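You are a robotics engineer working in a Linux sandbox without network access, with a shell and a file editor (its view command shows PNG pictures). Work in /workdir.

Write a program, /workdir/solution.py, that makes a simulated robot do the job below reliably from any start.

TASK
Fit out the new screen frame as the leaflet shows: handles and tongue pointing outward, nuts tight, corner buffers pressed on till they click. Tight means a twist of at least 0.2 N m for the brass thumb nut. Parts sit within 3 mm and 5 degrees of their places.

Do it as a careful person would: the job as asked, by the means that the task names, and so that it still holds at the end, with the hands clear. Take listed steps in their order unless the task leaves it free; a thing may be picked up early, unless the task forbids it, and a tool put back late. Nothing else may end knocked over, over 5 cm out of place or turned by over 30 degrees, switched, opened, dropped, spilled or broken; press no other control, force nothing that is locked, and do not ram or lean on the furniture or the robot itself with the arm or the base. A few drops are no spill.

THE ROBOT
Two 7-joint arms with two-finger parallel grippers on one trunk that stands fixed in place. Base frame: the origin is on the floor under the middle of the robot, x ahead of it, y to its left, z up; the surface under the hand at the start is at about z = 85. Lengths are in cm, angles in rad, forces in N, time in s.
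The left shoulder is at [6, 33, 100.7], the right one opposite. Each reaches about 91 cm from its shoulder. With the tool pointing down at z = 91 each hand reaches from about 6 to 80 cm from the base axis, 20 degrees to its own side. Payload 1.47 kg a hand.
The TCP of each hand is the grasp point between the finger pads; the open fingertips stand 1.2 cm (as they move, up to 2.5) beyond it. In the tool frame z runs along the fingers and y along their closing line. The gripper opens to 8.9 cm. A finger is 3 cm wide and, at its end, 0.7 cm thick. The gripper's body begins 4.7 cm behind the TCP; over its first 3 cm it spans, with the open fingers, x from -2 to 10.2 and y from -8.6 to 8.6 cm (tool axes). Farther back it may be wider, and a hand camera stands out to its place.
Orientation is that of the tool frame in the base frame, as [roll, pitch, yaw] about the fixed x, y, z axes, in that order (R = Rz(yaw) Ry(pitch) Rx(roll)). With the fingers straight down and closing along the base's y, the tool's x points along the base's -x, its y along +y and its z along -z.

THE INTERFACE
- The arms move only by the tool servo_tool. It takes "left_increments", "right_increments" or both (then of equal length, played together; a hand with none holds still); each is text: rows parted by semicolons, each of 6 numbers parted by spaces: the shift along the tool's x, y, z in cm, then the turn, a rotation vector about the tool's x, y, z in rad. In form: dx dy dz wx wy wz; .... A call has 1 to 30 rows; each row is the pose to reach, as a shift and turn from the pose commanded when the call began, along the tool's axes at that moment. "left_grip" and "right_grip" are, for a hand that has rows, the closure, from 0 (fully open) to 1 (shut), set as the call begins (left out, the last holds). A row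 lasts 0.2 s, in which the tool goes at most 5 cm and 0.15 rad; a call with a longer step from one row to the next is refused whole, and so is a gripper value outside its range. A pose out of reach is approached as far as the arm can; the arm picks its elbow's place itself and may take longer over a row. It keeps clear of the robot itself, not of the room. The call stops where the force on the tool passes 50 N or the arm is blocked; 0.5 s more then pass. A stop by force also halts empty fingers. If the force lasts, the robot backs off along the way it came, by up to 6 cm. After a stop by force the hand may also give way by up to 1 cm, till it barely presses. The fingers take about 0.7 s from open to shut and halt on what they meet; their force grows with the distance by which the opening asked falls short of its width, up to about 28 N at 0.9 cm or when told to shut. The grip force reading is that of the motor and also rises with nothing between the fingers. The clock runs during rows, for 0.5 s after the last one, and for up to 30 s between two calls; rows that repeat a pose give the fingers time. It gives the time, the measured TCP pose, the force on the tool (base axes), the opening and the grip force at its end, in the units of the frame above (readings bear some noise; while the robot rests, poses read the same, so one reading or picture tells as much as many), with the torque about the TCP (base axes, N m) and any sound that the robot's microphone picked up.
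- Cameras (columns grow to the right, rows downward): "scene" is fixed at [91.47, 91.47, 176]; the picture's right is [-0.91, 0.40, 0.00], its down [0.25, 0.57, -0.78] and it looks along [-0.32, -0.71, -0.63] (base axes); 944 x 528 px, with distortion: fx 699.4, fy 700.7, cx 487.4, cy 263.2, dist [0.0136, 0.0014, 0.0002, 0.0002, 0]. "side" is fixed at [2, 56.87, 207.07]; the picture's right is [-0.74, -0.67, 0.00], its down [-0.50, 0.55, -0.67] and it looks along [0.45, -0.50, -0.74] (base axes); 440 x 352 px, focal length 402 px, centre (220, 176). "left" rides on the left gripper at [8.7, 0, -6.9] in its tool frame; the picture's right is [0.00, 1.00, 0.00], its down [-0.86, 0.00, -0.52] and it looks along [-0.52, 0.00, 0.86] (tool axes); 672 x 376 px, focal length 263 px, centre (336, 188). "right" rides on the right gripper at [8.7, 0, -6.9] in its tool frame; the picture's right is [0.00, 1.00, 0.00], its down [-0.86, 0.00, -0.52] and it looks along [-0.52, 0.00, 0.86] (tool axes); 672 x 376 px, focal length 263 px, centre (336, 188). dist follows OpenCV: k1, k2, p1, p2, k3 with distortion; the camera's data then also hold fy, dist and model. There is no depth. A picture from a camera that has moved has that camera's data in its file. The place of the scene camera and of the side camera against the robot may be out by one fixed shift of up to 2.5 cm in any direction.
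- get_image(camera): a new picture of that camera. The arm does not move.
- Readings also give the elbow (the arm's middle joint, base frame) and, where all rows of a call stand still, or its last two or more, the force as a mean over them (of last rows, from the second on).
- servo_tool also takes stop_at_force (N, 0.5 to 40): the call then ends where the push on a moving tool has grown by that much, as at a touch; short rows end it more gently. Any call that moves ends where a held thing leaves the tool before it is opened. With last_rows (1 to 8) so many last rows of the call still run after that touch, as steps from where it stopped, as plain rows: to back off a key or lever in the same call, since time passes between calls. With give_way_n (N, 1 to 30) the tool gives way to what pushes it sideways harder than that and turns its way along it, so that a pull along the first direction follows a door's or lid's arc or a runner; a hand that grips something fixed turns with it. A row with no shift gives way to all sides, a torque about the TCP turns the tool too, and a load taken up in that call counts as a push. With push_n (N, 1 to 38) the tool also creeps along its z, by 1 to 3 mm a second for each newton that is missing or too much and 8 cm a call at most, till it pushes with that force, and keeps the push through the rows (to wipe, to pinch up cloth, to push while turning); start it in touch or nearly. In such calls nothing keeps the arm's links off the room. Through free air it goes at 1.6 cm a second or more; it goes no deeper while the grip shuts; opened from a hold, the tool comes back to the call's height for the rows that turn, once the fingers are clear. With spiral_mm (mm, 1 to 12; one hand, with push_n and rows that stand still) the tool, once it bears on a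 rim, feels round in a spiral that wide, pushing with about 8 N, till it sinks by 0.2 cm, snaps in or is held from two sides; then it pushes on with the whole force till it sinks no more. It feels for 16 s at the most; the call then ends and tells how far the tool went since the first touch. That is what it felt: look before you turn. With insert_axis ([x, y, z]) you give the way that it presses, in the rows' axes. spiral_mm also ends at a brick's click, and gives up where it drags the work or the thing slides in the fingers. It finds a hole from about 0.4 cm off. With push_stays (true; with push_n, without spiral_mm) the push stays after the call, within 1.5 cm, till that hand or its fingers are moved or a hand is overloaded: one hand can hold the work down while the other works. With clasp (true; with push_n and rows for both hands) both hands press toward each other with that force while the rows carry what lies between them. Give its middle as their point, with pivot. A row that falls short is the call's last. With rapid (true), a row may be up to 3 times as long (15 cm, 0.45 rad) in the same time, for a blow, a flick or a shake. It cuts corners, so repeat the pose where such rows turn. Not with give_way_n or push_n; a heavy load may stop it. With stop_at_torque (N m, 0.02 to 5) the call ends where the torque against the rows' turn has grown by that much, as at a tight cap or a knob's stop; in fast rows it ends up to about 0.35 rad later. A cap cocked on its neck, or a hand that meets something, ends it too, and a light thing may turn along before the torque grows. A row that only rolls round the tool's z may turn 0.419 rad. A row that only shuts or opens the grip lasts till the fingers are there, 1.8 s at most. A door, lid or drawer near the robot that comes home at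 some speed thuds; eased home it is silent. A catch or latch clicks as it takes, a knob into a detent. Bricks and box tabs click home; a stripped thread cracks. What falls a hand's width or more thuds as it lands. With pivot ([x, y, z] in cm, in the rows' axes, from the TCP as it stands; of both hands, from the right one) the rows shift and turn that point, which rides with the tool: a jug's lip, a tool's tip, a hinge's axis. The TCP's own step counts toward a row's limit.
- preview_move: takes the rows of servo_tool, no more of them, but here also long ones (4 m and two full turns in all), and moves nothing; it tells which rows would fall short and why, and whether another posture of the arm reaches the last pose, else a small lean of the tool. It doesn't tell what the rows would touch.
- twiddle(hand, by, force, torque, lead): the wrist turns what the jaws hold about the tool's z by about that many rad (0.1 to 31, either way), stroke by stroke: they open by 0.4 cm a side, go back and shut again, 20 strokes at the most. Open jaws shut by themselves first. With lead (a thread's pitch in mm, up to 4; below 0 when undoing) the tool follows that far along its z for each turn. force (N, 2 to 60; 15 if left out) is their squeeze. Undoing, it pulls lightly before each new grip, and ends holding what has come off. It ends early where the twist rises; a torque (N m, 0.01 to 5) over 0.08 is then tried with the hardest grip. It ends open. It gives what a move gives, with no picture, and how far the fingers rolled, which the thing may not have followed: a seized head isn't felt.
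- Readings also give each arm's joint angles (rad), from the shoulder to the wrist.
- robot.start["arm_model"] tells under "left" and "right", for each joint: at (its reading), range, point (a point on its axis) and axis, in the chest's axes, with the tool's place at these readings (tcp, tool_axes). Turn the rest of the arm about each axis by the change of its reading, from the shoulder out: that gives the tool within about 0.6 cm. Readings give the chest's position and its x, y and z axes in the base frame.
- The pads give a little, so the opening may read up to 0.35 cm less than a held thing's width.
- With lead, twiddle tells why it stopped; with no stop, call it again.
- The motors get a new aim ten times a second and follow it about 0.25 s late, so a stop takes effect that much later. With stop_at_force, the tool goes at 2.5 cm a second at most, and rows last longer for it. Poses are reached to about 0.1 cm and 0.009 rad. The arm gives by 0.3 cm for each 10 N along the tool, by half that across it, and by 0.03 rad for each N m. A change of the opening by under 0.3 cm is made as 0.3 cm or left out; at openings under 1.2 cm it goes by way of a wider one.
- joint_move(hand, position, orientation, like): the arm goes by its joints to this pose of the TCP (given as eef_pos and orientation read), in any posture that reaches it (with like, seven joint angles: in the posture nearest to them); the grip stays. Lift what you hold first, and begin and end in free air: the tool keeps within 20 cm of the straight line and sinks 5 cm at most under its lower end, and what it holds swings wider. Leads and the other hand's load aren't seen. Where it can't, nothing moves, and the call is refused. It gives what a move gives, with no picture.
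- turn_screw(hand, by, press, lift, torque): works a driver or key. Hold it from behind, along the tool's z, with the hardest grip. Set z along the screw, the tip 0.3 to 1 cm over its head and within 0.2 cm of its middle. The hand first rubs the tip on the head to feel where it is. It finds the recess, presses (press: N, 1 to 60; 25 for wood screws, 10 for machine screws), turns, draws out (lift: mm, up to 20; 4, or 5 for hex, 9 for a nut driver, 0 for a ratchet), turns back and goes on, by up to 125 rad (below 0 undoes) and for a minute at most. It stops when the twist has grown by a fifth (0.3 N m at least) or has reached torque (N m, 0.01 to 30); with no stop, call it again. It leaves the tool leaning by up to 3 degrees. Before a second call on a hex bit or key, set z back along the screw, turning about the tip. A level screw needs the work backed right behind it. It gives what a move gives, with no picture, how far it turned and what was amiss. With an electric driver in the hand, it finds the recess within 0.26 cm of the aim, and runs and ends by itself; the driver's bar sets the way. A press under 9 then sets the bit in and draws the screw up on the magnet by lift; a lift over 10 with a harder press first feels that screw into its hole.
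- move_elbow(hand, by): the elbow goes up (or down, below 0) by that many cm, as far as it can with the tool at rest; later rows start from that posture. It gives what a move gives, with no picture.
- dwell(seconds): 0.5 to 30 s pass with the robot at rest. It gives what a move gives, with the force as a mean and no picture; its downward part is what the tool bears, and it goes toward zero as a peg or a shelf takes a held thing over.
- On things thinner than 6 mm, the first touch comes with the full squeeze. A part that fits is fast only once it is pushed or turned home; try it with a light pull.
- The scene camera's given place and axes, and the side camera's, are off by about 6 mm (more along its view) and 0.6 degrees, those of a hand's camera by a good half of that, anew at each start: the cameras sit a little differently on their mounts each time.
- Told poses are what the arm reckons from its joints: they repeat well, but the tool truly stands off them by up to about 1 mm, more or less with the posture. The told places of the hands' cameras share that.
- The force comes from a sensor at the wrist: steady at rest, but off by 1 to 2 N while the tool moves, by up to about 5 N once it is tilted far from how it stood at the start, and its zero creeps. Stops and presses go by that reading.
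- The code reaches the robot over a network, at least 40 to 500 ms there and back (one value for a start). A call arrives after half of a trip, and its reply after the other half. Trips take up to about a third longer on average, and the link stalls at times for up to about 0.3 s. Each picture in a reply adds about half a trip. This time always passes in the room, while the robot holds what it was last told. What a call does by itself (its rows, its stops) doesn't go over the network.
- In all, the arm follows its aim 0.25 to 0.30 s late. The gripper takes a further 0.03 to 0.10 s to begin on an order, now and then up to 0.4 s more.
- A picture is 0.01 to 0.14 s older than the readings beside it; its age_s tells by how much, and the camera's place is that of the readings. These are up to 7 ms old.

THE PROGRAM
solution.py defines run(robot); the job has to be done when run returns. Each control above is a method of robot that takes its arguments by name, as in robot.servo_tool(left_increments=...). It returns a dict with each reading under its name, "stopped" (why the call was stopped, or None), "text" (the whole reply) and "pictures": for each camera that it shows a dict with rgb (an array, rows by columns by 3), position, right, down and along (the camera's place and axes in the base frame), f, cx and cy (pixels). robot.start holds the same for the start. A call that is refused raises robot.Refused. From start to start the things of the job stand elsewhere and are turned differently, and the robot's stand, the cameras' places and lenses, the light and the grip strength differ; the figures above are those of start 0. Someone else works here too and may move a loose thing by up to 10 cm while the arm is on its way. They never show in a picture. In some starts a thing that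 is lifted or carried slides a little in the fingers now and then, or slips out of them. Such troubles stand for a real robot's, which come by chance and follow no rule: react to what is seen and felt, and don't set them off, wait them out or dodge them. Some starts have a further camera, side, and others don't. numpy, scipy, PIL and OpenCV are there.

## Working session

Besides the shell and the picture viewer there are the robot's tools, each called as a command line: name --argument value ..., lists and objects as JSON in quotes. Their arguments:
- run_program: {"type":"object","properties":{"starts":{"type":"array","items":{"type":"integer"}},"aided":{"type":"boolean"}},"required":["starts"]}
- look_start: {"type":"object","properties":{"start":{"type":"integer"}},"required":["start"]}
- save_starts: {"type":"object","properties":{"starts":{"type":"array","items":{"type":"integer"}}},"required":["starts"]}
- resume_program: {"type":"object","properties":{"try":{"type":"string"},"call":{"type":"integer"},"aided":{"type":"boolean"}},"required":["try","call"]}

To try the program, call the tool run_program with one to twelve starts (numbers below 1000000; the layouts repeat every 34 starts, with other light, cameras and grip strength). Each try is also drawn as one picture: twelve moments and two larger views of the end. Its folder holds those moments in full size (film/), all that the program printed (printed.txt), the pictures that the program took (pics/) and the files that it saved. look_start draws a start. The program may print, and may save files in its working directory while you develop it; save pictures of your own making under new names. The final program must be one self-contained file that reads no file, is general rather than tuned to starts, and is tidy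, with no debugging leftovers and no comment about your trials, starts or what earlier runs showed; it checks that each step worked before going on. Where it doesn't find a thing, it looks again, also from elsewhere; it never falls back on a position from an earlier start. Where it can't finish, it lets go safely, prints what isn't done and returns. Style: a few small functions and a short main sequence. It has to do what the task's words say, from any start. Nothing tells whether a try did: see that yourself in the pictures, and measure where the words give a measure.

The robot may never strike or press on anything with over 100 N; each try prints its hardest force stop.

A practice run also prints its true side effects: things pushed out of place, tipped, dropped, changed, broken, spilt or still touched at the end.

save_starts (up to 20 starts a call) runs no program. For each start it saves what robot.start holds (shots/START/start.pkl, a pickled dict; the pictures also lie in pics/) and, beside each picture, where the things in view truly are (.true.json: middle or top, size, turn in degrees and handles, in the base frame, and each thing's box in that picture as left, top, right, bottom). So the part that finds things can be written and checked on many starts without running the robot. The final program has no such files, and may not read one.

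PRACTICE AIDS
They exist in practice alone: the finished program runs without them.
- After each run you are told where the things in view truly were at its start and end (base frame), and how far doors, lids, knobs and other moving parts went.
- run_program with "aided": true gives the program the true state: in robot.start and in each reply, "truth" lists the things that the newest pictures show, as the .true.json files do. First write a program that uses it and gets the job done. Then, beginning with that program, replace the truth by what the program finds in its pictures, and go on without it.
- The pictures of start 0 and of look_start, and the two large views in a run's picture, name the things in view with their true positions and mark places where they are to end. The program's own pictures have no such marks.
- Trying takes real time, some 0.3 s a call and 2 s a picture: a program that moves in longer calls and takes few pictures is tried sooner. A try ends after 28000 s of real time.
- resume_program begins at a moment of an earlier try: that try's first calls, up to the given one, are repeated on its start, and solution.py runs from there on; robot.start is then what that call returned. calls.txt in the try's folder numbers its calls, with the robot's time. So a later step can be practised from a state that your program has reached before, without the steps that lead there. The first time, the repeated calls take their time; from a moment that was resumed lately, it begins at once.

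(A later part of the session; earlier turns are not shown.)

run_program --starts '[70,71,72,73,74,75,76,77,78,79,80,81]'

```text
start 70: the program ran to its end; ended at 1022 s after 544 calls; force stops 0; side effects: none; picture: runs/034_start70/film.png
truly, at the start (base frame, cm): screen handle middle [74.0, 32.5, 87.6], turned -90.0 degrees; screen handle middle [74.0, 22.2, 87.6], turned -90.0 degrees; register tongue middle [75.8, -25.0, 86.8], turned 180.0 degrees; brass thumb nut middle [67.0, -19.0, 87.0], turned -90.0 degrees; brass thumb nut middle [67.0, -25.0, 87.0], turned -90.0 degrees; brass thumb nut middle [67.0, -31.0, 87.0], turned -90.0 degrees; corner buffer middle [61.0, 34.5, 87.8], turned -90.0 degrees; corner buffer middle [61.0, -19.0, 87.8], turned -90.0 degrees; corner buffer middle [61.0, -25.0, 87.8], turned -90.0 degrees; corner buffer middle [61.0, -31.0, 87.8], turned -90.0 degrees
truly, at the end (base frame, cm): screen handle middle [67.5, 14.2, 89.2], turned 90.0 degrees; screen handle middle [67.5, -12.4, 89.2], turned -90.0 degrees; register tongue middle [56.0, 0.9, 89.2], turned -180.0 degrees; brass thumb nut middle [67.5, 12.2, 90.6], turned -138.0 degrees; brass thumb nut middle [67.5, -10.4, 90.6], turned -116.0 degrees; brass thumb nut middle [58.2, 0.9, 90.6], turned -95.0 degrees; corner buffer middle [76.8, 12.2, 90.2], turned -97.0 degrees; corner buffer middle [58.2, 12.2, 90.2], turned -65.0 degrees; corner buffer middle [76.8, -10.4, 90.2], turned -79.0 degrees; corner buffer middle [58.2, -10.4, 90.2], turned -51.0 degrees; small squeegee middle [53.7, 57.0, 88.4], turned -90.0 degrees; front panel of the first station middle [42.7, -68.2, 85.0], its own corners [[38.8, -52.5, 85.0], [38.4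, -82.5, 85.0], [49.0, -84.9, 85.0], [50.2, -53.1, 85.0]], 100% lying open; first near wing screw middle [18.8, -69.6, 87.5], turned to 0.0 degrees (shut 0.0, open 180.0); middle panel of the first station middle [58.9, -69.7, 85.0], its own corners [[55.0, -54.2, 85.0], [54.7, -84.0, 85.0], [65.1, -86.0, 85.0], [66.4, -55.0, 85.0]], 100% lying open; sample screen middle [72.5, 57.0, 86.3], turned -90.0 degrees; first near register stop middle [19.2, -69.6, 84.3], slid to 0.0 (shut -4.0, open 4.0)
truly, parts that move: first near wing screw turns from 0 (shut) to 180 (open) degrees: 0 at the start, 0 to 0 on the way, 0 at the end; first near register stop slides from -40 (shut) to 40 (open) mm: 0 at the start, 0 to 0 on the way, 0 at the end
1015 The frame is fitted out.

start 71: the program ran to its end; ended at 1119 s after 575 calls; force stops 0; side effects: none; picture: runs/034_start71/film.png
truly, at the start (base frame, cm): screen handle middle [74.0, 32.5, 87.6], turned -90.0 degrees; screen handle middle [74.0, 22.2, 87.6], turned -90.0 degrees; register tongue middle [75.8, -25.0, 86.8], turned 180.0 degrees; brass thumb nut middle [67.0, -19.0, 87.0], turned -90.0 degrees; brass thumb nut middle [67.0, -25.0, 87.0], turned -90.0 degrees; brass thumb nut middle [67.0, -31.0, 87.0], turned -90.0 degrees; corner buffer middle [61.0, 34.5, 87.8], turned -90.0 degrees; corner buffer middle [61.0, -19.0, 87.8], turned -90.0 degrees; corner buffer middle [61.0, -25.0, 87.8], turned -90.0 degrees; corner buffer middle [61.0, -31.0, 87.8], turned -90.0 degrees; front panel of the first station middle [42.7, -68.2, 85.0], its own corners [[38.8, -52.5, 85.0], [38.4, -82.5, 85.0], [49.0, -84.9, 85.0], [50.2, -53.1, 85.0]], 100% lying open; first near register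 stop middle [19.2, -69.6, 84.3], slid to 0.0 (shut -4.0, open 4.0); middle panel of the first station middle [58.9, -69.7, 85.0], its own corners [[55.0, -54.2, 85.0], [54.7, -84.0, 85.0], [65.1, -86.0, 85.0], [66.4, -55.0, 85.0]], 100% lying open; screen parts board middle [65.0, 1.0, 86.0], turned -90.0 degrees; new screen frame middle [67.5, 1.0, 88.3], turned -90.0 degrees
truly, at the end (base frame, cm): screen handle middle [67.5, 14.3, 89.2], turned 90.0 degrees; screen handle middle [67.4, -12.3, 89.2], turned -90.0 degrees; register tongue middle [56.0, 0.9, 89.2], turned -180.0 degrees; brass thumb nut middle [67.5, 12.2, 90.6], turned -154.0 degrees; brass thumb nut middle [67.5, -10.4, 90.6], turned -106.0 degrees; corner buffer middle [76.8, 12.2, 90.2], turned -105.0 degrees; corner buffer middle [58.2, -10.3, 90.2], turned -82.0 degrees; corner buffer middle [76.8, -10.4, 90.2], turned -69.0 degrees; corner buffer middle [58.2, 12.3, 90.2], turned -63.0 degrees; small squeegee middle [53.7, 57.0, 88.4], turned -90.0 degrees; front panel of the first station middle [42.7, -68.2, 85.0], its own corners [[38.8, -52.5, 85.0], [38.4, -82.5, 85.0], [49.0, -84.9, 85.0], [50.2, -53.1, 85.0]], 100% lying open; first near wing screw middle [18.8, -69.6, 87.5], turned to 0.0 degrees (shut 0.0, open 180.0); middle panel of the first station middle [58.9, -69.7, 85.0], its own corners [[55.0, -54.2, 85.0], [54.7, -84.0, 85.0], [65.1, -86.0, 85.0], [66.4, -55.0, 85.0]], 100% lying open; sample screen middle [72.5, 57.0, 86.3], turned -90.0 degrees; first near register stop middle [19.2, -69.6, 84.3], slid to 0.0 (shut -4.0, open 4.0)
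truly, parts that move: first near register stop slides from -40 (shut) to 40 (open) mm: 0 at the start, 0 to 0 on the way, 0 at the end; first near wing screw turns from 0 (shut) to 180 (open) degrees: 0 at the start, 0 to 0 on the way, 0 at the end
422 Setback with the tongue: the part has slipped out of the fingers
1110 The frame is fitted out.

start 72: the program ran to its end; ended at 1178 s after 568 calls; force stops 0; side effects: none; picture: runs/034_start72/film.png
truly, at the start (base frame, cm): screen handle middle [74.0, 32.5, 87.6], turned -90.0 degrees; screen handle middle [74.0, 22.2, 87.6], turned -90.0 degrees; register tongue middle [75.8, -25.0, 86.8], turned 180.0 degrees; brass thumb nut middle [67.0, -19.0, 87.0], turned -90.0 degrees; brass thumb nut middle [67.0, -25.0, 87.0], turned -90.0 degrees; brass thumb nut middle [67.0, -31.0, 87.0], turned -90.0 degrees; corner buffer middle [61.0, 34.5, 87.8], turned -90.0 degrees; corner buffer middle [61.0, -19.0, 87.8], turned -90.0 degrees; corner buffer middle [61.0, -25.0, 87.8], turned -90.0 degrees; corner buffer middle [61.0, -31.0, 87.8], turned -90.0 degrees; front panel of the first station middle [42.7, -68.2, 85.0], its own corners [[38.8, -52.5, 85.0], [38.4, -82.5, 85.0], [49.0, -84.9, 85.0], [50.2, -53.1, 85.0]], 100% lying open; first near register stop middle [19.2, -69.6, 84.3], slid to 0.0 (shut -4.0, open 4.0); middle panel of the first station middle [58.9, -69.7, 85.0], its own corners [[55.0, -54.2, 85.0], [54.7, -84.0, 85.0], [65.1, -86.0, 85.0], [66.4, -55.0, 85.0]], 100% lying open
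truly, at the end (base frame, cm): screen handle middle [67.6, 14.2, 89.2], turned 90.0 degrees; screen handle middle [67.5, -12.3, 89.2], turned -90.0 degrees; register tongue middle [56.0, 1.0, 89.2], turned 180.0 degrees; brass thumb nut middle [58.2, 1.0, 90.6], turned -172.0 degrees; brass thumb nut middle [67.6, 12.3, 90.6], turned -72.0 degrees; brass thumb nut middle [67.5, -10.3, 90.6], turned -108.0 degrees; corner buffer middle [76.9, 12.3, 90.2], turned -106.0 degrees; corner buffer middle [58.3, 12.3, 90.2], turned -75.0 degrees; corner buffer middle [76.8, -10.3, 90.2], turned -91.0 degrees; corner buffer middle [58.2, -10.3, 90.2], turned -68.0 degrees; small squeegee middle [53.7, 57.0, 88.4], turned -90.0 degrees; front panel of the first station middle [42.7, -68.2, 85.0], its own corners [[38.8, -52.5, 85.0], [38.4, -82.5, 85.0], [49.0, -84.9, 85.0], [50.2, -53.1, 85.0]], 100% lying open; first near wing screw middle [18.8, -69.6, 87.5], turned to 0.0 degrees (shut 0.0, open 180.0); middle panel of the first station middle [58.9, -69.7, 85.0], its own corners [[55.0, -54.2, 85.0], [54.7, -84.0, 85.0], [65.1, -86.0, 85.0], [66.4, -55.0, 85.0]], 100% lying open; sample screen middle [72.5, 57.0, 86.3], turned -90.0 degrees; first near register stop middle [19.2, -69.6, 84.3], slid to 0.0 (shut -4.0, open 4.0)
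truly, parts that move: first near register stop slides from -40 (shut) to 40 (open) mm: 0 at the start, 0 to 0 on the way, 0 at the end; first near wing screw turns from 0 (shut) to 180 (open) degrees: 0 at the start, 0 to 0 on the way, 0 at the end
485 Setback with the right nut: the nut is no longer there
1171 The frame is fitted out.

start 73: the program ran to its end; ended at 1045 s after 572 calls; force stops 0; side effects: none; picture: runs/034_start73/film.png
truly, at the start (base frame, cm): screen handle middle [74.0, 32.5, 87.6], turned -90.0 degrees; screen handle middle [74.0, 22.2, 87.6], turned -90.0 degrees; register tongue middle [75.8, -25.0, 86.8], turned 180.0 degrees; brass thumb nut middle [67.0, -19.0, 87.0], turned -90.0 degrees; brass thumb nut middle [67.0, -25.0, 87.0], turned -90.0 degrees; brass thumb nut middle [67.0, -31.0, 87.0], turned -90.0 degrees; corner buffer middle [61.0, 34.5, 87.8], turned -90.0 degrees; corner buffer middle [61.0, -19.0, 87.8], turned -90.0 degrees; corner buffer middle [61.0, -25.0, 87.8], turned -90.0 degrees; corner buffer middle [61.0, -31.0, 87.8], turned -90.0 degrees; front panel of the first station middle [42.7, -68.2, 85.0], its own corners [[38.8, -52.5, 85.0], [38.4, -82.5, 85.0], [49.0, -84.9, 85.0], [50.2, -53.1, 85.0]], 100% lying open; first near wing screw middle [18.8, -69.6, 87.5], turned to 0.0 degrees (shut 0.0, open 180.0); first near register stop middle [19.2, -69.6, 84.3], slid to 0.0 (shut -4.0, open 4.0); middle panel of the first station middle [58.9, -69.7, 85.0], its own corners [[55.0, -54.2, 85.0], [54.7, -84.0, 85.0], [65.1, -86.0, 85.0], [66.4, -55.0, 85.0]], 100% lying open
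truly, at the end (base frame, cm): screen handle middle [67.6, 14.2, 89.2], turned 90.0 degrees; screen handle middle [67.4, -12.3, 89.2], turned -90.0 degrees; register tongue middle [55.9, 1.0, 89.2], turned 180.0 degrees; brass thumb nut middle [67.5, 12.3, 90.6], turned -152.0 degrees; brass thumb nut middle [67.5, -10.3, 90.6], turned -113.0 degrees; brass thumb nut middle [58.2, 1.0, 90.6], turned -98.0 degrees; corner buffer middle [76.8, 12.2, 90.2], turned -112.0 degrees; corner buffer middle [76.8, -10.4, 90.2], turned -95.0 degrees; corner buffer middle [58.2, 12.3, 90.2], turned -34.0 degrees; corner buffer middle [58.2, -10.3, 90.2], turned -70.0 degrees; small squeegee middle [53.7, 57.0, 88.4], turned -90.0 degrees; front panel of the first station middle [42.7, -68.2, 85.0], its own corners [[38.8, -52.5, 85.0], [38.4, -82.5, 85.0], [49.0, -84.9, 85.0], [50.2, -53.1, 85.0]], 100% lying open; first near wing screw middle [18.8, -69.6, 87.5], turned to 0.0 degrees (shut 0.0, open 180.0); middle panel of the first station middle [58.9, -69.7, 85.0], its own corners [[55.0, -54.2, 85.0], [54.7, -84.0, 85.0], [65.1, -86.0, 85.0], [66.4, -55.0, 85.0]], 100% lying open; sample screen middle [72.5, 57.0, 86.3], turned -90.0 degrees; first near register stop middle [19.2, -69.6, 84.3], slid to 0.0 (shut -4.0, open 4.0)
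truly, parts that move: first near wing screw turns from 0 (shut) to 180 (open) degrees: 0 at the start, 0 to 0 on the way, 0 at the end; first near register stop slides from -40 (shut) to 40 (open) mm: 0 at the start, 0 to 0 on the way, 0 at the end
877 Setback with the far right buffer: the buffer is no longer there
1038 The frame is fitted out.

start 74: the program ran to its end; ended at 915 s after 546 calls; force stops 0; side effects: none; picture: runs/034_start74/film.png
truly, at the start (base frame, cm): screen handle middle [74.0, 32.5, 87.6], turned -90.0 degrees; screen handle middle [74.0, 22.2, 87.6], turned -90.0 degrees; register tongue middle [75.8, -25.0, 86.8], turned 180.0 degrees; brass thumb nut middle [67.0, -19.0, 87.0], turned -90.0 degrees; brass thumb nut middle [67.0, -25.0, 87.0], turned -90.0 degrees; brass thumb nut middle [67.0, -31.0, 87.0], turned -90.0 degrees; corner buffer middle [61.0, 34.5, 87.8], turned -90.0 degrees; corner buffer middle [61.0, -19.0, 87.8], turned -90.0 degrees; corner buffer middle [61.0, -25.0, 87.8], turned -90.0 degrees; corner buffer middle [61.0, -31.0, 87.8], turned -90.0 degrees; small squeegee middle [53.7, 57.0, 88.4], turned -90.0 degrees
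truly, at the end (base frame, cm): screen handle middle [67.5, 14.2, 89.2], turned 90.0 degrees; screen handle middle [67.4, -12.3, 89.2], turned -90.0 degrees; register tongue middle [55.9, 0.9, 89.2], turned 180.0 degrees; brass thumb nut middle [67.5, 12.3, 90.6], turned -152.0 degrees; brass thumb nut middle [67.5, -10.3, 90.6], turned -105.0 degrees; brass thumb nut middle [58.2, 1.0, 90.6], turned -87.0 degrees; corner buffer middle [76.8, 12.3, 90.2], turned -101.0 degrees; corner buffer middle [58.2, 12.3, 90.2], turned -44.0 degrees; corner buffer middle [76.8, -10.3, 90.2], turned -76.0 degrees; corner buffer middle [58.2, -10.3, 90.2], turned -64.0 degrees; small squeegee middle [53.7, 57.0, 88.4], turned -90.0 degrees; front panel of the first station middle [42.7, -68.2, 85.0], its own corners [[38.8, -52.5, 85.0], [38.4, -82.5, 85.0], [49.0, -84.9, 85.0], [50.2, -53.1, 85.0]], 100% lying open; first near wing screw middle [18.8, -69.6, 87.5], turned to 0.0 degrees (shut 0.0, open 180.0); middle panel of the first station middle [58.9, -69.7, 85.0], its own corners [[55.0, -54.2, 85.0], [54.7, -84.0, 85.0], [65.1, -86.0, 85.0], [66.4, -55.0, 85.0]], 100% lying open; sample screen middle [72.5, 57.0, 86.3], turned -90.0 degrees; first near register stop middle [19.2, -69.6, 84.3], slid to 0.0 (shut -4.0, open 4.0)
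truly, parts that move: first near wing screw turns from 0 (shut) to 180 (open) degrees: 0 at the start, 0 to 0 on the way, 0 at the end; first near register stop slides from -40 (shut) to 40 (open) mm: 0 at the start, 0 to 0 on the way, 0 at the end
909 The frame is fitted out.

start 75: the program ran to its end; ended at 914 s after 542 calls; force stops 0; side effects: none; picture: runs/034_start75/film.png
truly, at the start (base frame, cm): screen handle middle [74.0, 32.5, 87.6], turned -90.0 degrees; screen handle middle [74.0, 22.2, 87.6], turned -90.0 degrees; register tongue middle [75.8, -25.0, 86.8], turned 180.0 degrees; brass thumb nut middle [67.0, -19.0, 87.0], turned -90.0 degrees; brass thumb nut middle [67.0, -25.0, 87.0], turned -90.0 degrees; brass thumb nut middle [67.0, -31.0, 87.0], turned -90.0 degrees; corner buffer middle [61.0, 34.5, 87.8], turned -90.0 degrees; corner buffer middle [61.0, -19.0, 87.8], turned -90.0 degrees; corner buffer middle [61.0, -25.0, 87.8], turned -90.0 degrees; corner buffer middle [61.0, -31.0, 87.8], turned -90.0 degrees; small squeegee middle [53.7, 57.0, 88.4], turned -90.0 degrees; front panel of the first station middle [42.7, -68.2, 85.0], its own corners [[38.8, -52.5, 85.0], [38.4, -82.5, 85.0], [49.0, -84.9, 85.0], [50.2, -53.1, 85.0]], 100% lying open; first near register stop middle [19.2, -69.6, 84.3], slid to 0.0 (shut -4.0, open 4.0); middle panel of the first station middle [58.9, -69.7, 85.0], its own corners [[55.0, -54.2, 85.0], [54.7, -84.0, 85.0], [65.1, -86.0, 85.0], [66.4, -55.0, 85.0]], 100% lying open
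truly, at the end (base frame, cm): screen handle middle [67.5, 14.3, 89.2], turned 90.0 degrees; screen handle middle [67.4, -12.3, 89.2], turned -90.0 degrees; register tongue middle [56.0, 1.0, 89.2], turned 179.0 degrees; brass thumb nut middle [67.5, 12.3, 90.6], turned -127.0 degrees; brass thumb nut middle [67.5, -10.3, 90.6], turned -96.0 degrees; brass thumb nut middle [58.2, 1.0, 90.6], turned -87.0 degrees; corner buffer middle [76.8, 12.3, 90.2], turned -102.0 degrees; corner buffer middle [76.8, -10.3, 90.2], turned -83.0 degrees; corner buffer middle [58.2, 12.3, 90.2], turned -43.0 degrees; corner buffer middle [58.2, -10.3, 90.2], turned -62.0 degrees; small squeegee middle [53.7, 57.0, 88.4], turned -90.0 degrees; front panel of the first station middle [42.7, -68.2, 85.0], its own corners [[38.8, -52.5, 85.0], [38.4, -82.5, 85.0], [49.0, -84.9, 85.0], [50.2, -53.1, 85.0]], 100% lying open; first near wing screw middle [18.8, -69.6, 87.5], turned to 0.0 degrees (shut 0.0, open 180.0); middle panel of the first station middle [58.9, -69.7, 85.0], its own corners [[55.0, -54.2, 85.0], [54.7, -84.0, 85.0], [65.1, -86.0, 85.0], [66.4, -55.0, 85.0]], 100% lying open; sample screen middle [72.5, 57.0, 86.3], turned -90.0 degrees; first near register stop middle [19.2, -69.6, 84.3], slid to 0.0 (shut -4.0, open 4.0)
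truly, parts that move: first near register stop slides from -40 (shut) to 40 (open) mm: 0 at the start, 0 to 0 on the way, 0 at the end; first near wing screw turns from 0 (shut) to 180 (open) degrees: 0 at the start, 0 to 0 on the way, 0 at the end
906 The frame is fitted out.

start 76: the program ran to its end; ended at 917 s after 542 calls; force stops 0; side effects: none; picture: runs/034_start76/film.png
truly, at the start (base frame, cm): screen handle middle [74.0, 32.5, 87.6], turned -90.0 degrees; screen handle middle [74.0, 22.2, 87.6], turned -90.0 degrees; register tongue middle [75.8, -25.0, 86.8], turned 180.0 degrees; brass thumb nut middle [67.0, -19.0, 87.0], turned -90.0 degrees; brass thumb nut middle [67.0, -25.0, 87.0], turned -90.0 degrees; brass thumb nut middle [67.0, -31.0, 87.0], turned -90.0 degrees; corner buffer middle [61.0, 34.5, 87.8], turned -90.0 degrees; corner buffer middle [61.0, -19.0, 87.8], turned -90.0 degrees; corner buffer middle [61.0, -25.0, 87.8], turned -90.0 degrees; corner buffer middle [61.0, -31.0, 87.8], turned -90.0 degrees; front panel of the first station middle [42.7, -68.2, 85.0], its own corners [[38.8, -52.4, 85.0], [38.4, -82.5, 85.0], [49.0, -84.9, 85.0], [50.2, -53.0, 85.0]], 100% lying open; small squeegee middle [53.7, 57.0, 88.4], turned -90.0 degrees; first near register stop middle [19.3, -69.6, 84.3], slid to 0.0 (shut -4.0, open 4.0); middle panel of the first station middle [59.0, -69.7, 85.0], its own corners [[55.0, -54.1, 85.0], [54.7, -84.0, 85.0], [65.1, -86.0, 85.0], [66.4, -55.0, 85.0]], 100% lying open
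truly, at the end (base frame, cm): screen handle middle [67.5, 14.2, 89.2], turned 90.0 degrees; screen handle middle [67.4, -12.3, 89.2], turned -90.0 degrees; register tongue middle [55.9, 0.9, 89.2], turned 180.0 degrees; brass thumb nut middle [67.4, 12.2, 90.6], turned -165.0 degrees; brass thumb nut middle [67.4, -10.4, 90.6], turned -117.0 degrees; brass thumb nut middle [58.1, 0.9, 90.6], turned -99.0 degrees; corner buffer middle [76.7, 12.3, 90.2], turned -90.0 degrees; corner buffer middle [76.7, -10.3, 90.2], turned -83.0 degrees; corner buffer middle [58.1, 12.2, 90.2], turned -51.0 degrees; corner buffer middle [58.1, -10.4, 90.2], turned -53.0 degrees; small squeegee middle [53.7, 57.0, 88.4], turned -90.0 degrees; front panel of the first station middle [42.7, -68.2, 85.0], its own corners [[38.8, -52.4, 85.0], [38.4, -82.5, 85.0], [49.0, -84.9, 85.0], [50.2, -53.0, 85.0]], 100% lying open; first near wing screw middle [18.8, -69.6, 87.5], turned to 0.0 degrees (shut 0.0, open 180.0); middle panel of the first station middle [59.0, -69.7, 85.0], its own corners [[55.0, -54.1, 85.0], [54.7, -84.0, 85.0], [65.1, -86.0, 85.0], [66.4, -55.0, 85.0]], 100% lying open; sample screen middle [72.5, 57.0, 86.3], turned -90.0 degrees; first near register stop middle [19.3, -69.6, 84.3], slid to 0.0 (shut -4.0, open 4.0)
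truly, parts that move: first near register stop slides from -40 (shut) to 40 (open) mm: 0 at the start, 0 to 0 on the way, 0 at the end; first near wing screw turns from 0 (shut) to 180 (open) degrees: 0 at the start, 0 to 0 on the way, 0 at the end
911 The frame is fitted out.

start 77: the program ran to its end; ended at 987 s after 600 calls; force stops 0; side effects: none; picture: runs/034_start77/film.png
truly, at the start (base frame, cm): screen handle middle [74.0, 32.5, 87.6], turned -90.0 degrees; screen handle middle [74.0, 22.2, 87.6], turned -90.0 degrees; register tongue middle [75.8, -25.0, 86.8], turned 180.0 degrees; brass thumb nut middle [67.0, -19.0, 87.0], turned -90.0 degrees; brass thumb nut middle [67.0, -25.0, 87.0], turned -90.0 degrees; brass thumb nut middle [67.0, -31.0, 87.0], turned -90.0 degrees; corner buffer middle [61.0, 34.5, 87.8], turned -90.0 degrees; corner buffer middle [61.0, -19.0, 87.8], turned -90.0 degrees; corner buffer middle [61.0, -25.0, 87.8], turned -90.0 degrees; corner buffer middle [61.0, -31.0, 87.8], turned -90.0 degrees; small squeegee middle [53.7, 57.0, 88.4], turned -90.0 degrees; front panel of the first station middle [42.7, -68.2, 85.0], its own corners [[38.8, -52.5, 85.0], [38.4, -82.5, 85.0], [49.0, -84.9, 85.0], [50.2, -53.1, 85.0]], 100% lying open; first near wing screw middle [18.8, -69.6, 87.5], turned to 0.0 degrees (shut 0.0, open 180.0); first near register stop middle [19.2, -69.6, 84.3], slid to 0.0 (shut -4.0, open 4.0); middle panel of the first station middle [58.9, -69.7, 85.0], its own corners [[55.0, -54.2, 85.0], [54.7, -84.0, 85.0], [65.1, -86.0, 85.0], [66.4, -55.0, 85.0]], 100% lying open
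truly, at the end (base frame, cm): screen handle middle [67.5, 14.3, 89.2], turned 90.0 degrees; screen handle middle [67.4, -12.3, 89.2], turned -90.0 degrees; register tongue middle [55.9, 1.0, 89.2], turned -180.0 degrees; brass thumb nut middle [67.5, 12.3, 90.6], turned -150.0 degrees; brass thumb nut middle [67.5, -10.3, 90.6], turned -101.0 degrees; brass thumb nut middle [58.2, 1.0, 90.6], turned -92.0 degrees; corner buffer middle [76.8, 12.3, 90.2], turned -95.0 degrees; corner buffer middle [58.2, 12.3, 90.2], turned -48.0 degrees; corner buffer middle [58.2, -10.3, 90.2], turned -80.0 degrees; corner buffer middle [76.8, -10.3, 90.2], turned -82.0 degrees; small squeegee middle [53.7, 57.0, 88.4], turned -90.0 degrees; front panel of the first station middle [42.7, -68.2, 85.0], its own corners [[38.8, -52.5, 85.0], [38.4, -82.5, 85.0], [49.0, -84.9, 85.0], [50.2, -53.1, 85.0]], 100% lying open; first near wing screw middle [18.8, -69.6, 87.5], turned to 0.0 degrees (shut 0.0, open 180.0); middle panel of the first station middle [58.9, -69.7, 85.0], its own corners [[55.0, -54.2, 85.0], [54.7, -84.0, 85.0], [65.1, -86.0, 85.0], [66.4, -55.0, 85.0]], 100% lying open; sample screen middle [72.5, 57.0, 86.3], turned -90.0 degrees; first near register stop middle [19.2, -69.6, 84.3], slid to 0.0 (shut -4.0, open 4.0)
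truly, parts that move: first near wing screw turns from 0 (shut) to 180 (open) degrees: 0 at the start, 0 to 0 on the way, 0 at the end; first near register stop slides from -40 (shut) to 40 (open) mm: 0 at the start, 0 to 0 on the way, 0 at the end
293 Setback with the left handle: the part has slipped out of the fingers
980 The frame is fitted out.

start 78: the program ran to its end; ended at 898 s after 542 calls; force stops 0; side effects: none; picture: runs/034_start78/film.png
truly, at the start (base frame, cm): screen handle middle [74.0, 32.5, 87.6], turned -90.0 degrees; screen handle middle [74.0, 22.2, 87.6], turned -90.0 degrees; register tongue middle [75.8, -25.0, 86.8], turned 180.0 degrees; brass thumb nut middle [67.0, -19.0, 87.0], turned -90.0 degrees; brass thumb nut middle [67.0, -25.0, 87.0], turned -90.0 degrees; brass thumb nut middle [67.0, -31.0, 87.0], turned -90.0 degrees; corner buffer middle [61.0, 34.5, 87.8], turned -90.0 degrees; corner buffer middle [61.0, -19.0, 87.8], turned -90.0 degrees; corner buffer middle [61.0, -25.0, 87.8], turned -90.0 degrees; corner buffer middle [61.0, -31.0, 87.8], turned -90.0 degrees; small squeegee middle [53.7, 57.0, 88.4], turned -90.0 degrees
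truly, at the end (base frame, cm): screen handle middle [67.4, 14.3, 89.2], turned 90.0 degrees; screen handle middle [67.4, -12.4, 89.2], turned -90.0 degrees; register tongue middle [55.9, 1.0, 89.2], turned 179.0 degrees; brass thumb nut middle [67.5, 12.3, 90.6], turned -141.0 degrees; brass thumb nut middle [67.5, -10.3, 90.6], turned -102.0 degrees; brass thumb nut middle [58.2, 1.0, 90.6], turned -99.0 degrees; corner buffer middle [76.8, 12.3, 90.2], turned -95.0 degrees; corner buffer middle [58.2, 12.3, 90.2], turned -54.0 degrees; corner buffer middle [58.2, -10.3, 90.2], turned -69.0 degrees; corner buffer middle [76.8, -10.3, 90.2], turned -76.0 degrees; small squeegee middle [53.7, 57.0, 88.4], turned -90.0 degrees; front panel of the first station middle [42.7, -68.2, 85.0], its own corners [[38.8, -52.5, 85.0], [38.4, -82.5, 85.0], [49.0, -84.9, 85.0], [50.2, -53.1, 85.0]], 100% lying open; first near wing screw middle [18.8, -69.6, 87.5], turned to 0.0 degrees (shut 0.0, open 180.0); middle panel of the first station middle [58.9, -69.7, 85.0], its own corners [[55.0, -54.2, 85.0], [54.7, -84.0, 85.0], [65.1, -86.0, 85.0], [66.4, -55.0, 85.0]], 100% lying open; sample screen middle [72.5, 57.0, 86.3], turned -90.0 degrees; first near register stop middle [19.2, -69.6, 84.3], slid to 0.0 (shut -4.0, open 4.0)
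truly, parts that move: first near wing screw turns from 0 (shut) to 180 (open) degrees: 0 at the start, 0 to 0 on the way, 0 at the end; first near register stop slides from -40 (shut) to 40 (open) mm: 0 at the start, 0 to 0 on the way, 0 at the end
892 The frame is fitted out.

start 79: the program ran to its end; ended at 951 s after 540 calls; force stops 0; side effects: none; picture: runs/034_start79/film.png
truly, at the start (base frame, cm): screen handle middle [74.0, 32.5, 87.6], turned -90.0 degrees; screen handle middle [74.0, 22.2, 87.6], turned -90.0 degrees; register tongue middle [75.8, -25.0, 86.8], turned 180.0 degrees; brass thumb nut middle [67.0, -19.0, 87.0], turned -90.0 degrees; brass thumb nut middle [67.0, -25.0, 87.0], turned -90.0 degrees; brass thumb nut middle [67.0, -31.0, 87.0], turned -90.0 degrees; corner buffer middle [61.0, 34.5, 87.8], turned -90.0 degrees; corner buffer middle [61.0, -19.0, 87.8], turned -90.0 degrees; corner buffer middle [61.0, -25.0, 87.8], turned -90.0 degrees; corner buffer middle [61.0, -31.0, 87.8], turned -90.0 degrees; screen parts board middle [65.0, 1.0, 86.0], turned -90.0 degrees; new screen frame middle [67.5, 1.0, 88.3], turned -90.0 degrees
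truly, at the end (base frame, cm): screen handle middle [67.4, 14.3, 89.2], turned 90.0 degrees; screen handle middle [67.4, -12.3, 89.2], turned -90.0 degrees; register tongue middle [56.0, 1.0, 89.2], turned -180.0 degrees; brass thumb nut middle [67.5, 12.3, 90.6], turned -145.0 degrees; brass thumb nut middle [67.4, -10.3, 90.6], turned -101.0 degrees; brass thumb nut middle [58.1, 1.0, 90.6], turned -87.0 degrees; corner buffer middle [76.8, 12.3, 90.2], turned -95.0 degrees; corner buffer middle [76.7, -10.3, 90.2], turned -82.0 degrees; corner buffer middle [58.2, 12.3, 90.2], turned -57.0 degrees; corner buffer middle [58.1, -10.3, 90.2], turned -62.0 degrees; small squeegee middle [53.7, 57.0, 88.4], turned -90.0 degrees; front panel of the first station middle [42.7, -68.2, 85.0], its own corners [[38.8, -52.5, 85.0], [38.4, -82.5, 85.0], [49.0, -84.9, 85.0], [50.2, -53.1, 85.0]], 100% lying open; first near wing screw middle [18.8, -69.6, 87.5], turned to 0.0 degrees (shut 0.0, open 180.0); middle panel of the first station middle [58.9, -69.7, 85.0], its own corners [[55.0, -54.2, 85.0], [54.7, -84.0, 85.0], [65.1, -86.0, 85.0], [66.4, -55.0, 85.0]], 100% lying open; sample screen middle [72.5, 57.0, 86.3], turned -90.0 degrees; first near register stop middle [19.2, -69.6, 84.3], slid to 0.0 (shut -4.0, open 4.0)
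truly, parts that move: first near wing screw turns from 0 (shut) to 180 (open) degrees: 0 at the start, 0 to 0 on the way, 0 at the end; first near register stop slides from -40 (shut) to 40 (open) mm: 0 at the start, 0 to 0 on the way, 0 at the end
945 The frame is fitted out.

start 80: the program ran to its end; ended at 1003 s after 544 calls; force stops 0; side effects: none; picture: runs/034_start80/film.png
truly, at the start (base frame, cm): screen handle middle [74.0, 32.5, 87.6], turned -90.0 degrees; screen handle middle [74.0, 22.2, 87.6], turned -90.0 degrees; register tongue middle [75.8, -25.0, 86.8], turned 180.0 degrees; brass thumb nut middle [67.0, -19.0, 87.0], turned -90.0 degrees; brass thumb nut middle [67.0, -25.0, 87.0], turned -90.0 degrees; brass thumb nut middle [67.0, -31.0, 87.0], turned -90.0 degrees; corner buffer middle [61.0, 34.5, 87.8], turned -90.0 degrees; corner buffer middle [61.0, -19.0, 87.8], turned -90.0 degrees; corner buffer middle [61.0, -25.0, 87.8], turned -90.0 degrees; corner buffer middle [61.0, -31.0, 87.8], turned -90.0 degrees; small squeegee middle [53.7, 57.0, 88.4], turned -90.0 degrees
truly, at the end (base frame, cm): screen handle middle [67.5, 14.2, 89.2], turned 90.0 degrees; screen handle middle [67.4, -12.3, 89.2], turned -90.0 degrees; register tongue middle [56.0, 1.0, 89.2], turned 180.0 degrees; brass thumb nut middle [67.5, 12.3, 90.6], turned -145.0 degrees; brass thumb nut middle [67.5, -10.3, 90.6], turned -117.0 degrees; brass thumb nut middle [58.2, 1.0, 90.6], turned -81.0 degrees; corner buffer middle [76.8, 12.2, 90.2], turned -105.0 degrees; corner buffer middle [76.8, -10.4, 90.2], turned -78.0 degrees; corner buffer middle [58.2, 12.3, 90.2], turned -48.0 degrees; corner buffer middle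 [58.2, -10.3, 90.2], turned -62.0 degrees; small squeegee middle [53.7, 57.0, 88.4], turned -90.0 degrees; front panel of the first station middle [42.7, -68.2, 85.0], its own corners [[38.8, -52.5, 85.0], [38.4, -82.5, 85.0], [49.0, -84.9, 85.0], [50.2, -53.1, 85.0]], 100% lying open; first near wing screw middle [18.8, -69.6, 87.5], turned to 0.0 degrees (shut 0.0, open 180.0); middle panel of the first station middle [58.9, -69.7, 85.0], its own corners [[55.0, -54.2, 85.0], [54.7, -84.0, 85.0], [65.1, -86.0, 85.0], [66.4, -55.0, 85.0]], 100% lying open; sample screen middle [72.5, 57.0, 86.3], turned -90.0 degrees; first near register stop middle [19.2, -69.6, 84.3], slid to 0.0 (shut -4.0, open 4.0)
truly, parts that move: first near wing screw turns from 0 (shut) to 180 (open) degrees: 0 at the start, 0 to 0 on the way, 0 at the end; first near register stop slides from -40 (shut) to 40 (open) mm: 0 at the start, 0 to 0 on the way, 0 at the end
994 The frame is fitted out.

start 81: the program ran to its end; ended at 927 s after 544 calls; force stops 0; side effects: none; picture: runs/034_start81/film.png
truly, at the start (base frame, cm): screen handle middle [74.0, 32.5, 87.6], turned -90.0 degrees; screen handle middle [74.0, 22.2, 87.6], turned -90.0 degrees; register tongue middle [75.8, -25.0, 86.8], turned 180.0 degrees; brass thumb nut middle [67.0, -19.0, 87.0], turned -90.0 degrees; brass thumb nut middle [67.0, -25.0, 87.0], turned -90.0 degrees; brass thumb nut middle [67.0, -31.0, 87.0], turned -90.0 degrees; corner buffer middle [61.0, 34.5, 87.8], turned -90.0 degrees; corner buffer middle [61.0, -19.0, 87.8], turned -90.0 degrees; corner buffer middle [61.0, -25.0, 87.8], turned -90.0 degrees; corner buffer middle [61.0, -31.0, 87.8], turned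 -90.0 degrees; small squeegee middle [53.7, 57.0, 88.4], turned -90.0 degrees; sample screen middle [72.5, 57.0, 86.3], turned -90.0 degrees
truly, at the end (base frame, cm): screen handle middle [67.5, 14.2, 89.2], turned 90.0 degrees; screen handle middle [67.5, -12.3, 89.2], turned -90.0 degrees; register tongue middle [56.0, 0.9, 89.2], turned 180.0 degrees; brass thumb nut middle [67.5, 12.2, 90.6], turned -153.0 degrees; brass thumb nut middle [67.5, -10.4, 90.6], turned -99.0 degrees; brass thumb nut middle [58.2, 0.9, 90.6], turned -92.0 degrees; corner buffer middle [76.8, 12.2, 90.2], turned -109.0 degrees; corner buffer middle [58.2, 12.2, 90.2], turned -59.0 degrees; corner buffer middle [76.8, -10.4, 90.2], turned -90.0 degrees; corner buffer middle [58.2, -10.4, 90.2], turned -72.0 degrees; small squeegee middle [53.7, 57.0, 88.4], turned -90.0 degrees; front panel of the first station middle [42.7, -68.2, 85.0], its own corners [[38.8, -52.4, 85.0], [38.4, -82.5, 85.0], [49.0, -84.9, 85.0], [50.2, -53.0, 85.0]], 100% lying open; first near wing screw middle [18.8, -69.6, 87.5], turned to 0.0 degrees (shut 0.0, open 180.0); middle panel of the first station middle [59.0, -69.7, 85.0], its own corners [[55.0, -54.1, 85.0], [54.7, -84.0, 85.0], [65.1, -86.0, 85.0], [66.4, -55.0, 85.0]], 100% lying open; sample screen middle [72.5, 57.0, 86.3], turned -90.0 degrees; first near register stop middle [19.3, -69.6, 84.3], slid to 0.0 (shut -4.0, open 4.0)
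truly, parts that move: first near wing screw turns from 0 (shut) to 180 (open) degrees: 0 at the start, 0 to 0 on the way, 0 at the end; first near register stop slides from -40 (shut) to 40 (open) mm: 0 at the start, 0 to 0 on the way, 0 at the end
919 The frame is fitted out.
```

View /workdir/runs/034_start71/film.png

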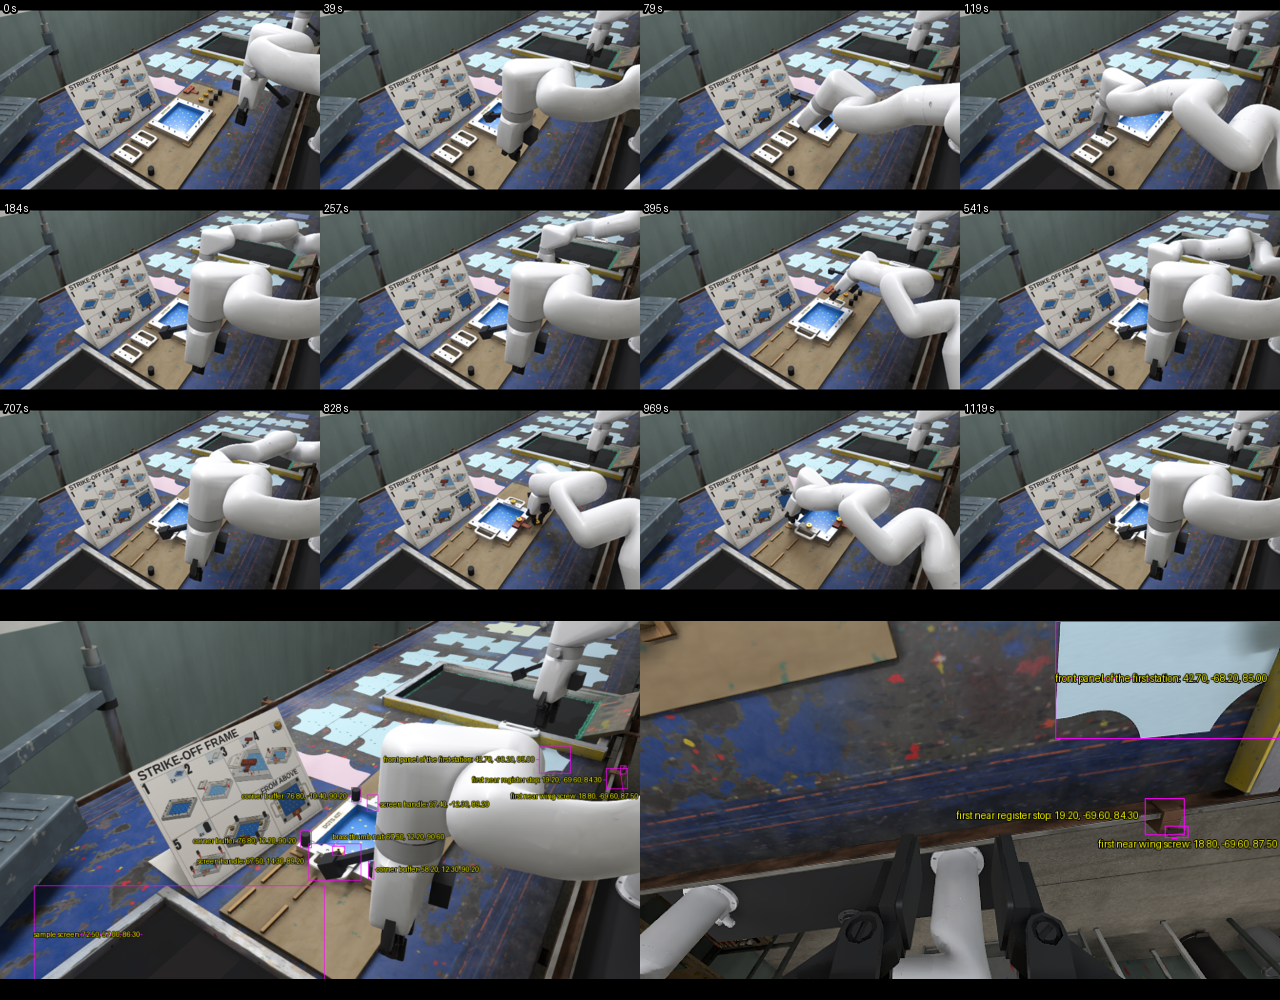

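```bash
cd /workdir; ls runs/034_start71/film; ls runs/034_start71 | tail -12; awk '/== plan nut/{n++} n==2' runs/034_start71/log.txt | cut -c1-200
```

```text
00_0s.png
01_39s.png
02_79s.png
03_119s.png
04_184s.png
05_257s.png
06_395s.png
07_541s.png
08_707s.png
09_828s.png
10_969s.png
11_1119s.png
v107_r_align.pkl
v108_r_fit_part.pkl
v109_r_confirm.pkl
v110_r_confirm.pkl
v111_r_confirm.pkl
v112_r_align.pkl
v113_r_fit_part.pkl
v114_r_confirm.pkl
v115_r_confirm.pkl
v116_r_confirm.pkl
v117_r_align.pkl
v118_r_fit_part.pkl
== plan nut right cost 32.0 gc 0.0 w 2.6 lean 0 [ 67.  -31.   86.3] tilt 0 sl 0 tw 0.1 -> [58.2  1.  89.9] cpu 0.0
 628.3 r grasp<try_seat           p [ 66.95 -31.05  95.53] e [-0.03 -0.01 -0.04] r 0.004 f [0.5 0.1 0.1] mz 0.02 w 3.84 q3 0.0 q7 -0.1  
   [v081_r_confirm]
      locate nut q [0.97] [ 66.97 -31.06  86.3 ] tilt 0 d [-0.02 -0.01 -0.  ] [ 0.    -0.001 -0.035]  cpu 0.0
 633.8 r grasp<try_seat           p [ 67.01 -31.07  89.1 ] e [ 0.05 -0.01 -0.09] r 0.004 f [0.7 0.1 0. ] mz 0.01 w 3.84 q3 0.0 q7 -0.1  
   [v082_r_confirm]
      locate nut q [0.91] [ 66.97 -31.03  86.3 ] tilt 0 d [-0.    0.03  0.  ] [ 0.001 -0.005  0.046]  cpu 0.0
 637.1 r grip<grasp               p [ 67.02 -31.07  89.14] e [0. 0. 0.] r 0.000 f [ 0.5 -0.1 -0.1] mz 0.01 w 2.67 q3 0.0 q7 -0.1  
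   [v083_r_confirm]
      locate nut q [0.92] [ 66.97 -31.03  86.3 ] tilt 0 d [0. 0. 0.] [-0.    -0.003 -0.   ]  cpu 0.0
 640.2 r is_fast<carry            p [ 66.97 -31.05  89.92] e [-0.05  0.02 -0.02] r 0.000 f [ 0.3  0.1 -0.6] mz 0.01 w 2.60 q3 0.0 q7 -0.1  
 641.8 r carry<fit_part           p [ 66.95 -31.    95.5 ] e [-0.07  0.07 -0.02] r 0.001 f [ 0.6  0.1 -0.7] mz 0.01 w 2.60 q3 0.0 q7 -0.1  
 644.6 r carry<fit_part           p [58.28  1.05 95.43] e [ 0.02  0.1  -0.09] r 0.006 f [ 0.6 -0.1 -0.3] mz 0.01 w 2.60 q3 0.2 q7 0.2  
   [v084_r_align]
      locate nut q [0.9] [58.18  1.05 92.56] tilt 1 d [ 0.   -0.   -0.03] [ 0.01  -0.01   0.046]  cpu 0.1
      frame 12 [67.563  0.974 86.491 -0.001] d [0.084 0.026 0.009 0.001]
 647.6 r lower<fit_part           p [58.33  0.96 94.93] e [-0.   -0.02  0.  ] r 0.002 f [ 0.4  0.1 -0.6] mz 0.01 w 2.60 q3 0.2 q7 0.2  
 650.1 r lower<fit_part           p [58.34  0.99 93.35] e [0.01 0.01 0.89] r 0.001 f [0.8 0.1 0.3] mz 0.04 w 2.60 q3 0.2 q7 0.2 stopped in row 8 (right hand): the force on the tool changed by as much 
 652.5 r push<lower               p [58.34  1.   93.35] e  r 0.000 f [1.  0.3 0.5] mz 0.05 w 2.60 q3 0.2 q7 0.2  
 654.6 r roll<screw_nut           p [58.28  0.93 93.31] e [-0.02 -0.01 -0.01] r 0.003 f [0.  0.2 0.2] mz 0.00 w 2.52 q3 -0.2 q7 2.2  
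 655.6 r is_fast<screw_nut        p [58.28  0.94 93.31] e [-0.02  0.   -0.31] r 0.005 f [ 2.   1.3 -5.5] mz -0.01 w 2.48 q3 -0.2 q7 2.2  
 656.7 r is_fast<screw_nut        p [58.28  0.93 93.31] e [-0.02 -0.01 -0.01] r 0.005 f [-0.1 -0.2 -1.8] mz 0.01 w 2.48 q3 -0.2 q7 2.2  
 658.0 r grip<screw_nut           p [58.29  0.94 93.33] e [-0.01  0.    0.01] r 0.006 f [0.4 0.1 0.3] mz 0.01 w 3.84 q3 -0.2 q7 2.2  
 661.4 r roll<screw_nut           p [58.16  0.97 93.26] e [-0.1  -0.02 -0.07] r 0.005 f [ 0.4  0.3 -0.2] mz 0.02 w 3.84 q3 0.6 q7 -2.1  
 662.7 r grip<screw_nut           p [58.19  0.97 93.29] e [-0.07 -0.02 -0.04] r 0.005 f [0.6 0.8 0. ] mz 0.03 w 2.60 q3 0.6 q7 -2.1  
 665.9 r roll<screw_nut           p [58.27  0.94 93.21] e [-0.03  0.   -0.05] r 0.006 f [-0.1  0.   0.1] mz 0.00 w 2.48 q3 -0.2 q7 2.2  
 667.2 r grip<screw_nut           p [58.28  0.94 93.22] e [-0.02  0.   -0.04] r 0.007 f [0.1 0.  0.3] mz 0.01 w 3.84 q3 -0.2 q7 2.2  
 670.5 r roll<screw_nut           p [58.23  0.95 93.17] e [-0.03 -0.04 -0.09] r 0.002 f [ 0.4 -0.3  0. ] mz 0.01 w 3.84 q3 0.6 q7 -2.1  
 671.7 r grip<screw_nut           p [58.24  0.95 93.2 ] e [-0.02 -0.04 -0.06] r 0.003 f [ 0.8  0.2 -0.1] mz 0.03 w 2.60 q3 0.6 q7 -2.1  
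 675.0 r roll<screw_nut           p [58.26  0.93 93.14] e [-0.04 -0.01 -0.04] r 0.007 f [ 0.5 -0.4  0.2] mz 0.02 w 2.48 q3 -0.2 q7 2.2  
 676.2 r grip<screw_nut           p [58.26  0.93 93.14] e [-0.04 -0.01 -0.04] r 0.006 f [ 0.6 -0.2  0.5] mz 0.01 w 3.84 q3 -0.2 q7 2.2  
 679.5 r roll<screw_nut           p [58.23  0.98 93.16] e [-0.03 -0.01 -0.02] r 0.005 f [0.6 0.  0.4] mz 0.01 w 3.84 q3 0.6 q7 -2.1  
 680.9 r grip<screw_nut           p [58.25  0.95 93.14] e [-0.01 -0.04 -0.04] r 0.006 f [ 0.6 -0.3  0.4] mz 0.03 w 2.60 q3 0.6 q7 -2.1  
 684.2 r roll<screw_nut           p [58.27  0.94 93.06] e [-0.03  0.   -0.05] r 0.007 f [ 0.7 -0.6  0.2] mz 0.03 w 2.48 q3 -0.2 q7 2.2  
 685.6 r grip<screw_nut           p [58.27  0.94 93.07] e [-0.03  0.   -0.04] r 0.007 f [0.8 0.  0.2] mz 0.01 w 3.84 q3 -0.2 q7 2.2  
 689.0 r roll<screw_nut           p [58.28  0.94 93.07] e [ 0.02 -0.05 -0.04] r 0.004 f [0.5 0.1 0.2] mz 0.01 w 3.84 q3 0.6 q7 -2.1  
 690.3 r grip<screw_nut           p [58.23  0.97 93.11] e [-0.03 -0.02 -0.  ] r 0.005 f [ 0.3 -0.1  0.4] mz 0.04 w 2.60 q3 0.6 q7 -2.1  
 693.5 r roll<screw_nut           p [58.26  0.91 93.04] e [-0.03 -0.03  0.  ] r 0.008 f [ 0.2 -0.3  0.2] mz 0.02 w 2.48 q3 -0.2 q7 2.2  
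 694.8 r grip<screw_nut           p [58.26  0.92 93.04] e [-0.03 -0.02  0.  ] r 0.007 f [ 0.4  0.2 -0.1] mz 0.01 w 3.84 q3 -0.2 q7 2.2  
 698.0 r roll<screw_nut           p [58.27  0.98 93.02] e [ 0.01 -0.01 -0.02] r 0.006 f [ 0.3 -0.2 -0.1] mz 0.00 w 3.84 q3 0.6 q7 -2.1  
 699.3 r grip<screw_nut           p [58.29  0.95 93.  ] e [ 0.03 -0.04 -0.04] r 0.002 f [ 0.4 -0.6  0.1] mz 0.03 w 2.60 q3 0.6 q7 -2.1  
 702.7 r roll<screw_nut           p [58.25  0.93 92.93] e [-0.04 -0.01 -0.04] r 0.005 f [ 0.5 -0.2  0.2] mz 0.04 w 2.48 q3 -0.2 q7 2.2  
 703.9 r grip<screw_nut           p [58.25  0.93 92.93] e [-0.04 -0.01 -0.04] r 0.005 f [0.8 0.1 0.4] mz 0.01 w 3.84 q3 -0.2 q7 2.2  
 707.3 r roll<screw_nut           p [58.23  0.98 92.95] e [-0.03 -0.01 -0.01] r 0.005 f [0.8 0.2 0.1] mz 0.02 w 3.84 q3 0.6 q7 -2.1  
 708.5 r grip<screw_nut           p [58.23  0.96 92.94] e [-0.03 -0.03 -0.02] r 0.002 f [0.7 0.1 0. ] mz 0.01 w 2.60 q3 0.6 q7 -2.1  
 711.8 r roll<screw_nut           p [58.24  0.87 92.89] e [-0.05 -0.07 -0.  ] r 0.007 f [-3.3 -2.7  1.1] mz 0.04 w 2.52 q3 -0.2 q7 2.2  
 713.1 r grip<screw_nut           p [58.33  0.95 92.88] e [ 0.04  0.01 -0.01] r 0.008 f [0.3 0.1 0.3] mz 0.00 w 3.84 q3 -0.2 q7 2.2  
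 716.5 r roll<screw_nut           p [58.27  1.01 92.89] e [ 0.01  0.02 -0.  ] r 0.007 f [ 1.  -0.1  0. ] mz 0.00 w 3.84 q3 0.6 q7 -2.1  
 718.1 r grip<screw_nut           p [58.27  0.97 92.87] e [ 0.01 -0.02 -0.02] r 0.005 f [1.  0.2 0.1] mz 0.02 w 2.60 q3 0.6 q7 -2.1  
 721.4 r roll<screw_nut           p [58.27  0.97 92.82] e [-0.02  0.03  0.  ] r 0.009 f [ 0.8 -0.9 -0.1] mz -0.01 w 2.48 q3 -0.2 q7 2.2  
 722.7 r grip<screw_nut           p [58.27  0.97 92.82] e [-0.02  0.03  0.  ] r 0.008 f [ 1.  -0.1  0. ] mz 0.01 w 3.84 q3 -0.2 q7 2.2  
 726.0 r roll<screw_nut           p [58.28  0.95 92.78] e [ 0.02 -0.04 -0.04] r 0.004 f [ 0.2 -0.1 -0.1] mz 0.00 w 3.84 q3 0.6 q7 -2.1  
 727.2 r grip<screw_nut           p [58.26  0.99 92.79] e [-0.    0.   -0.03] r 0.001 f [0.6 0.  0.2] mz 0.03 w 2.60 q3 0.6 q7 -2.1  
 729.5 r roll<screw_nut           p [58.3   0.99 92.74] e [ 0.01  0.05 -0.01] r 2.227 f [0.2 0.3 0.1] mz -0.07 w 2.48 q3 0.2 q7 0.1 stopped in row 8 (right hand): the torque grew by the amount asked; 
 730.8 r grip<screw_nut           p [58.3   0.99 92.74] e [0. 0. 0.] r 0.009 f [0.6 0.2 0.1] mz 0.01 w 3.84 q3 0.2 q7 0.1  
 732.2 r roll<screw_nut           p [58.26  0.99 92.7 ] e [-0.01 -0.02 -0.04] r 0.014 f [ 0.8 -0.1  0.1] mz 0.01 w 3.84 q3 0.3 q7 -0.7  
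 744.6 r screw_nut<fit_part       p [58.21  0.94 92.71] e  r 0.000 f [0.9 0.1 0.3] mz 0.01 w 3.92 q3 0.3 q7 -0.4 the twist at the wrist rose to the torque asked for {'fingers rolled': 0.192, 'strokes'
 745.8 r grip<release             p [58.21  0.94 92.71] e [0. 0. 0.] r 0.000 f [0.7 0.4 0.3] mz 0.01 w 5.12 q3 0.3 q7 -0.4  
 747.2 r release<fit_part         p [58.17  0.93 96.17] e [-0.04 -0.01 -0.01] r 0.001 f [0.9 0.3 0. ] mz 0.00 w 5.12 q3 0.3 q7 -0.4  
   [v085_r_fit_part]
      frame 15 [67.494  0.999 86.508  0.001] d [0.016 0.051 0.026 0.002]
      locate nut q [0.9] [58.19  1.01 89.92] tilt 1 d [-0.01  0.02  0.02] [ 0.002 -0.012  0.082]  cpu 0.1
```

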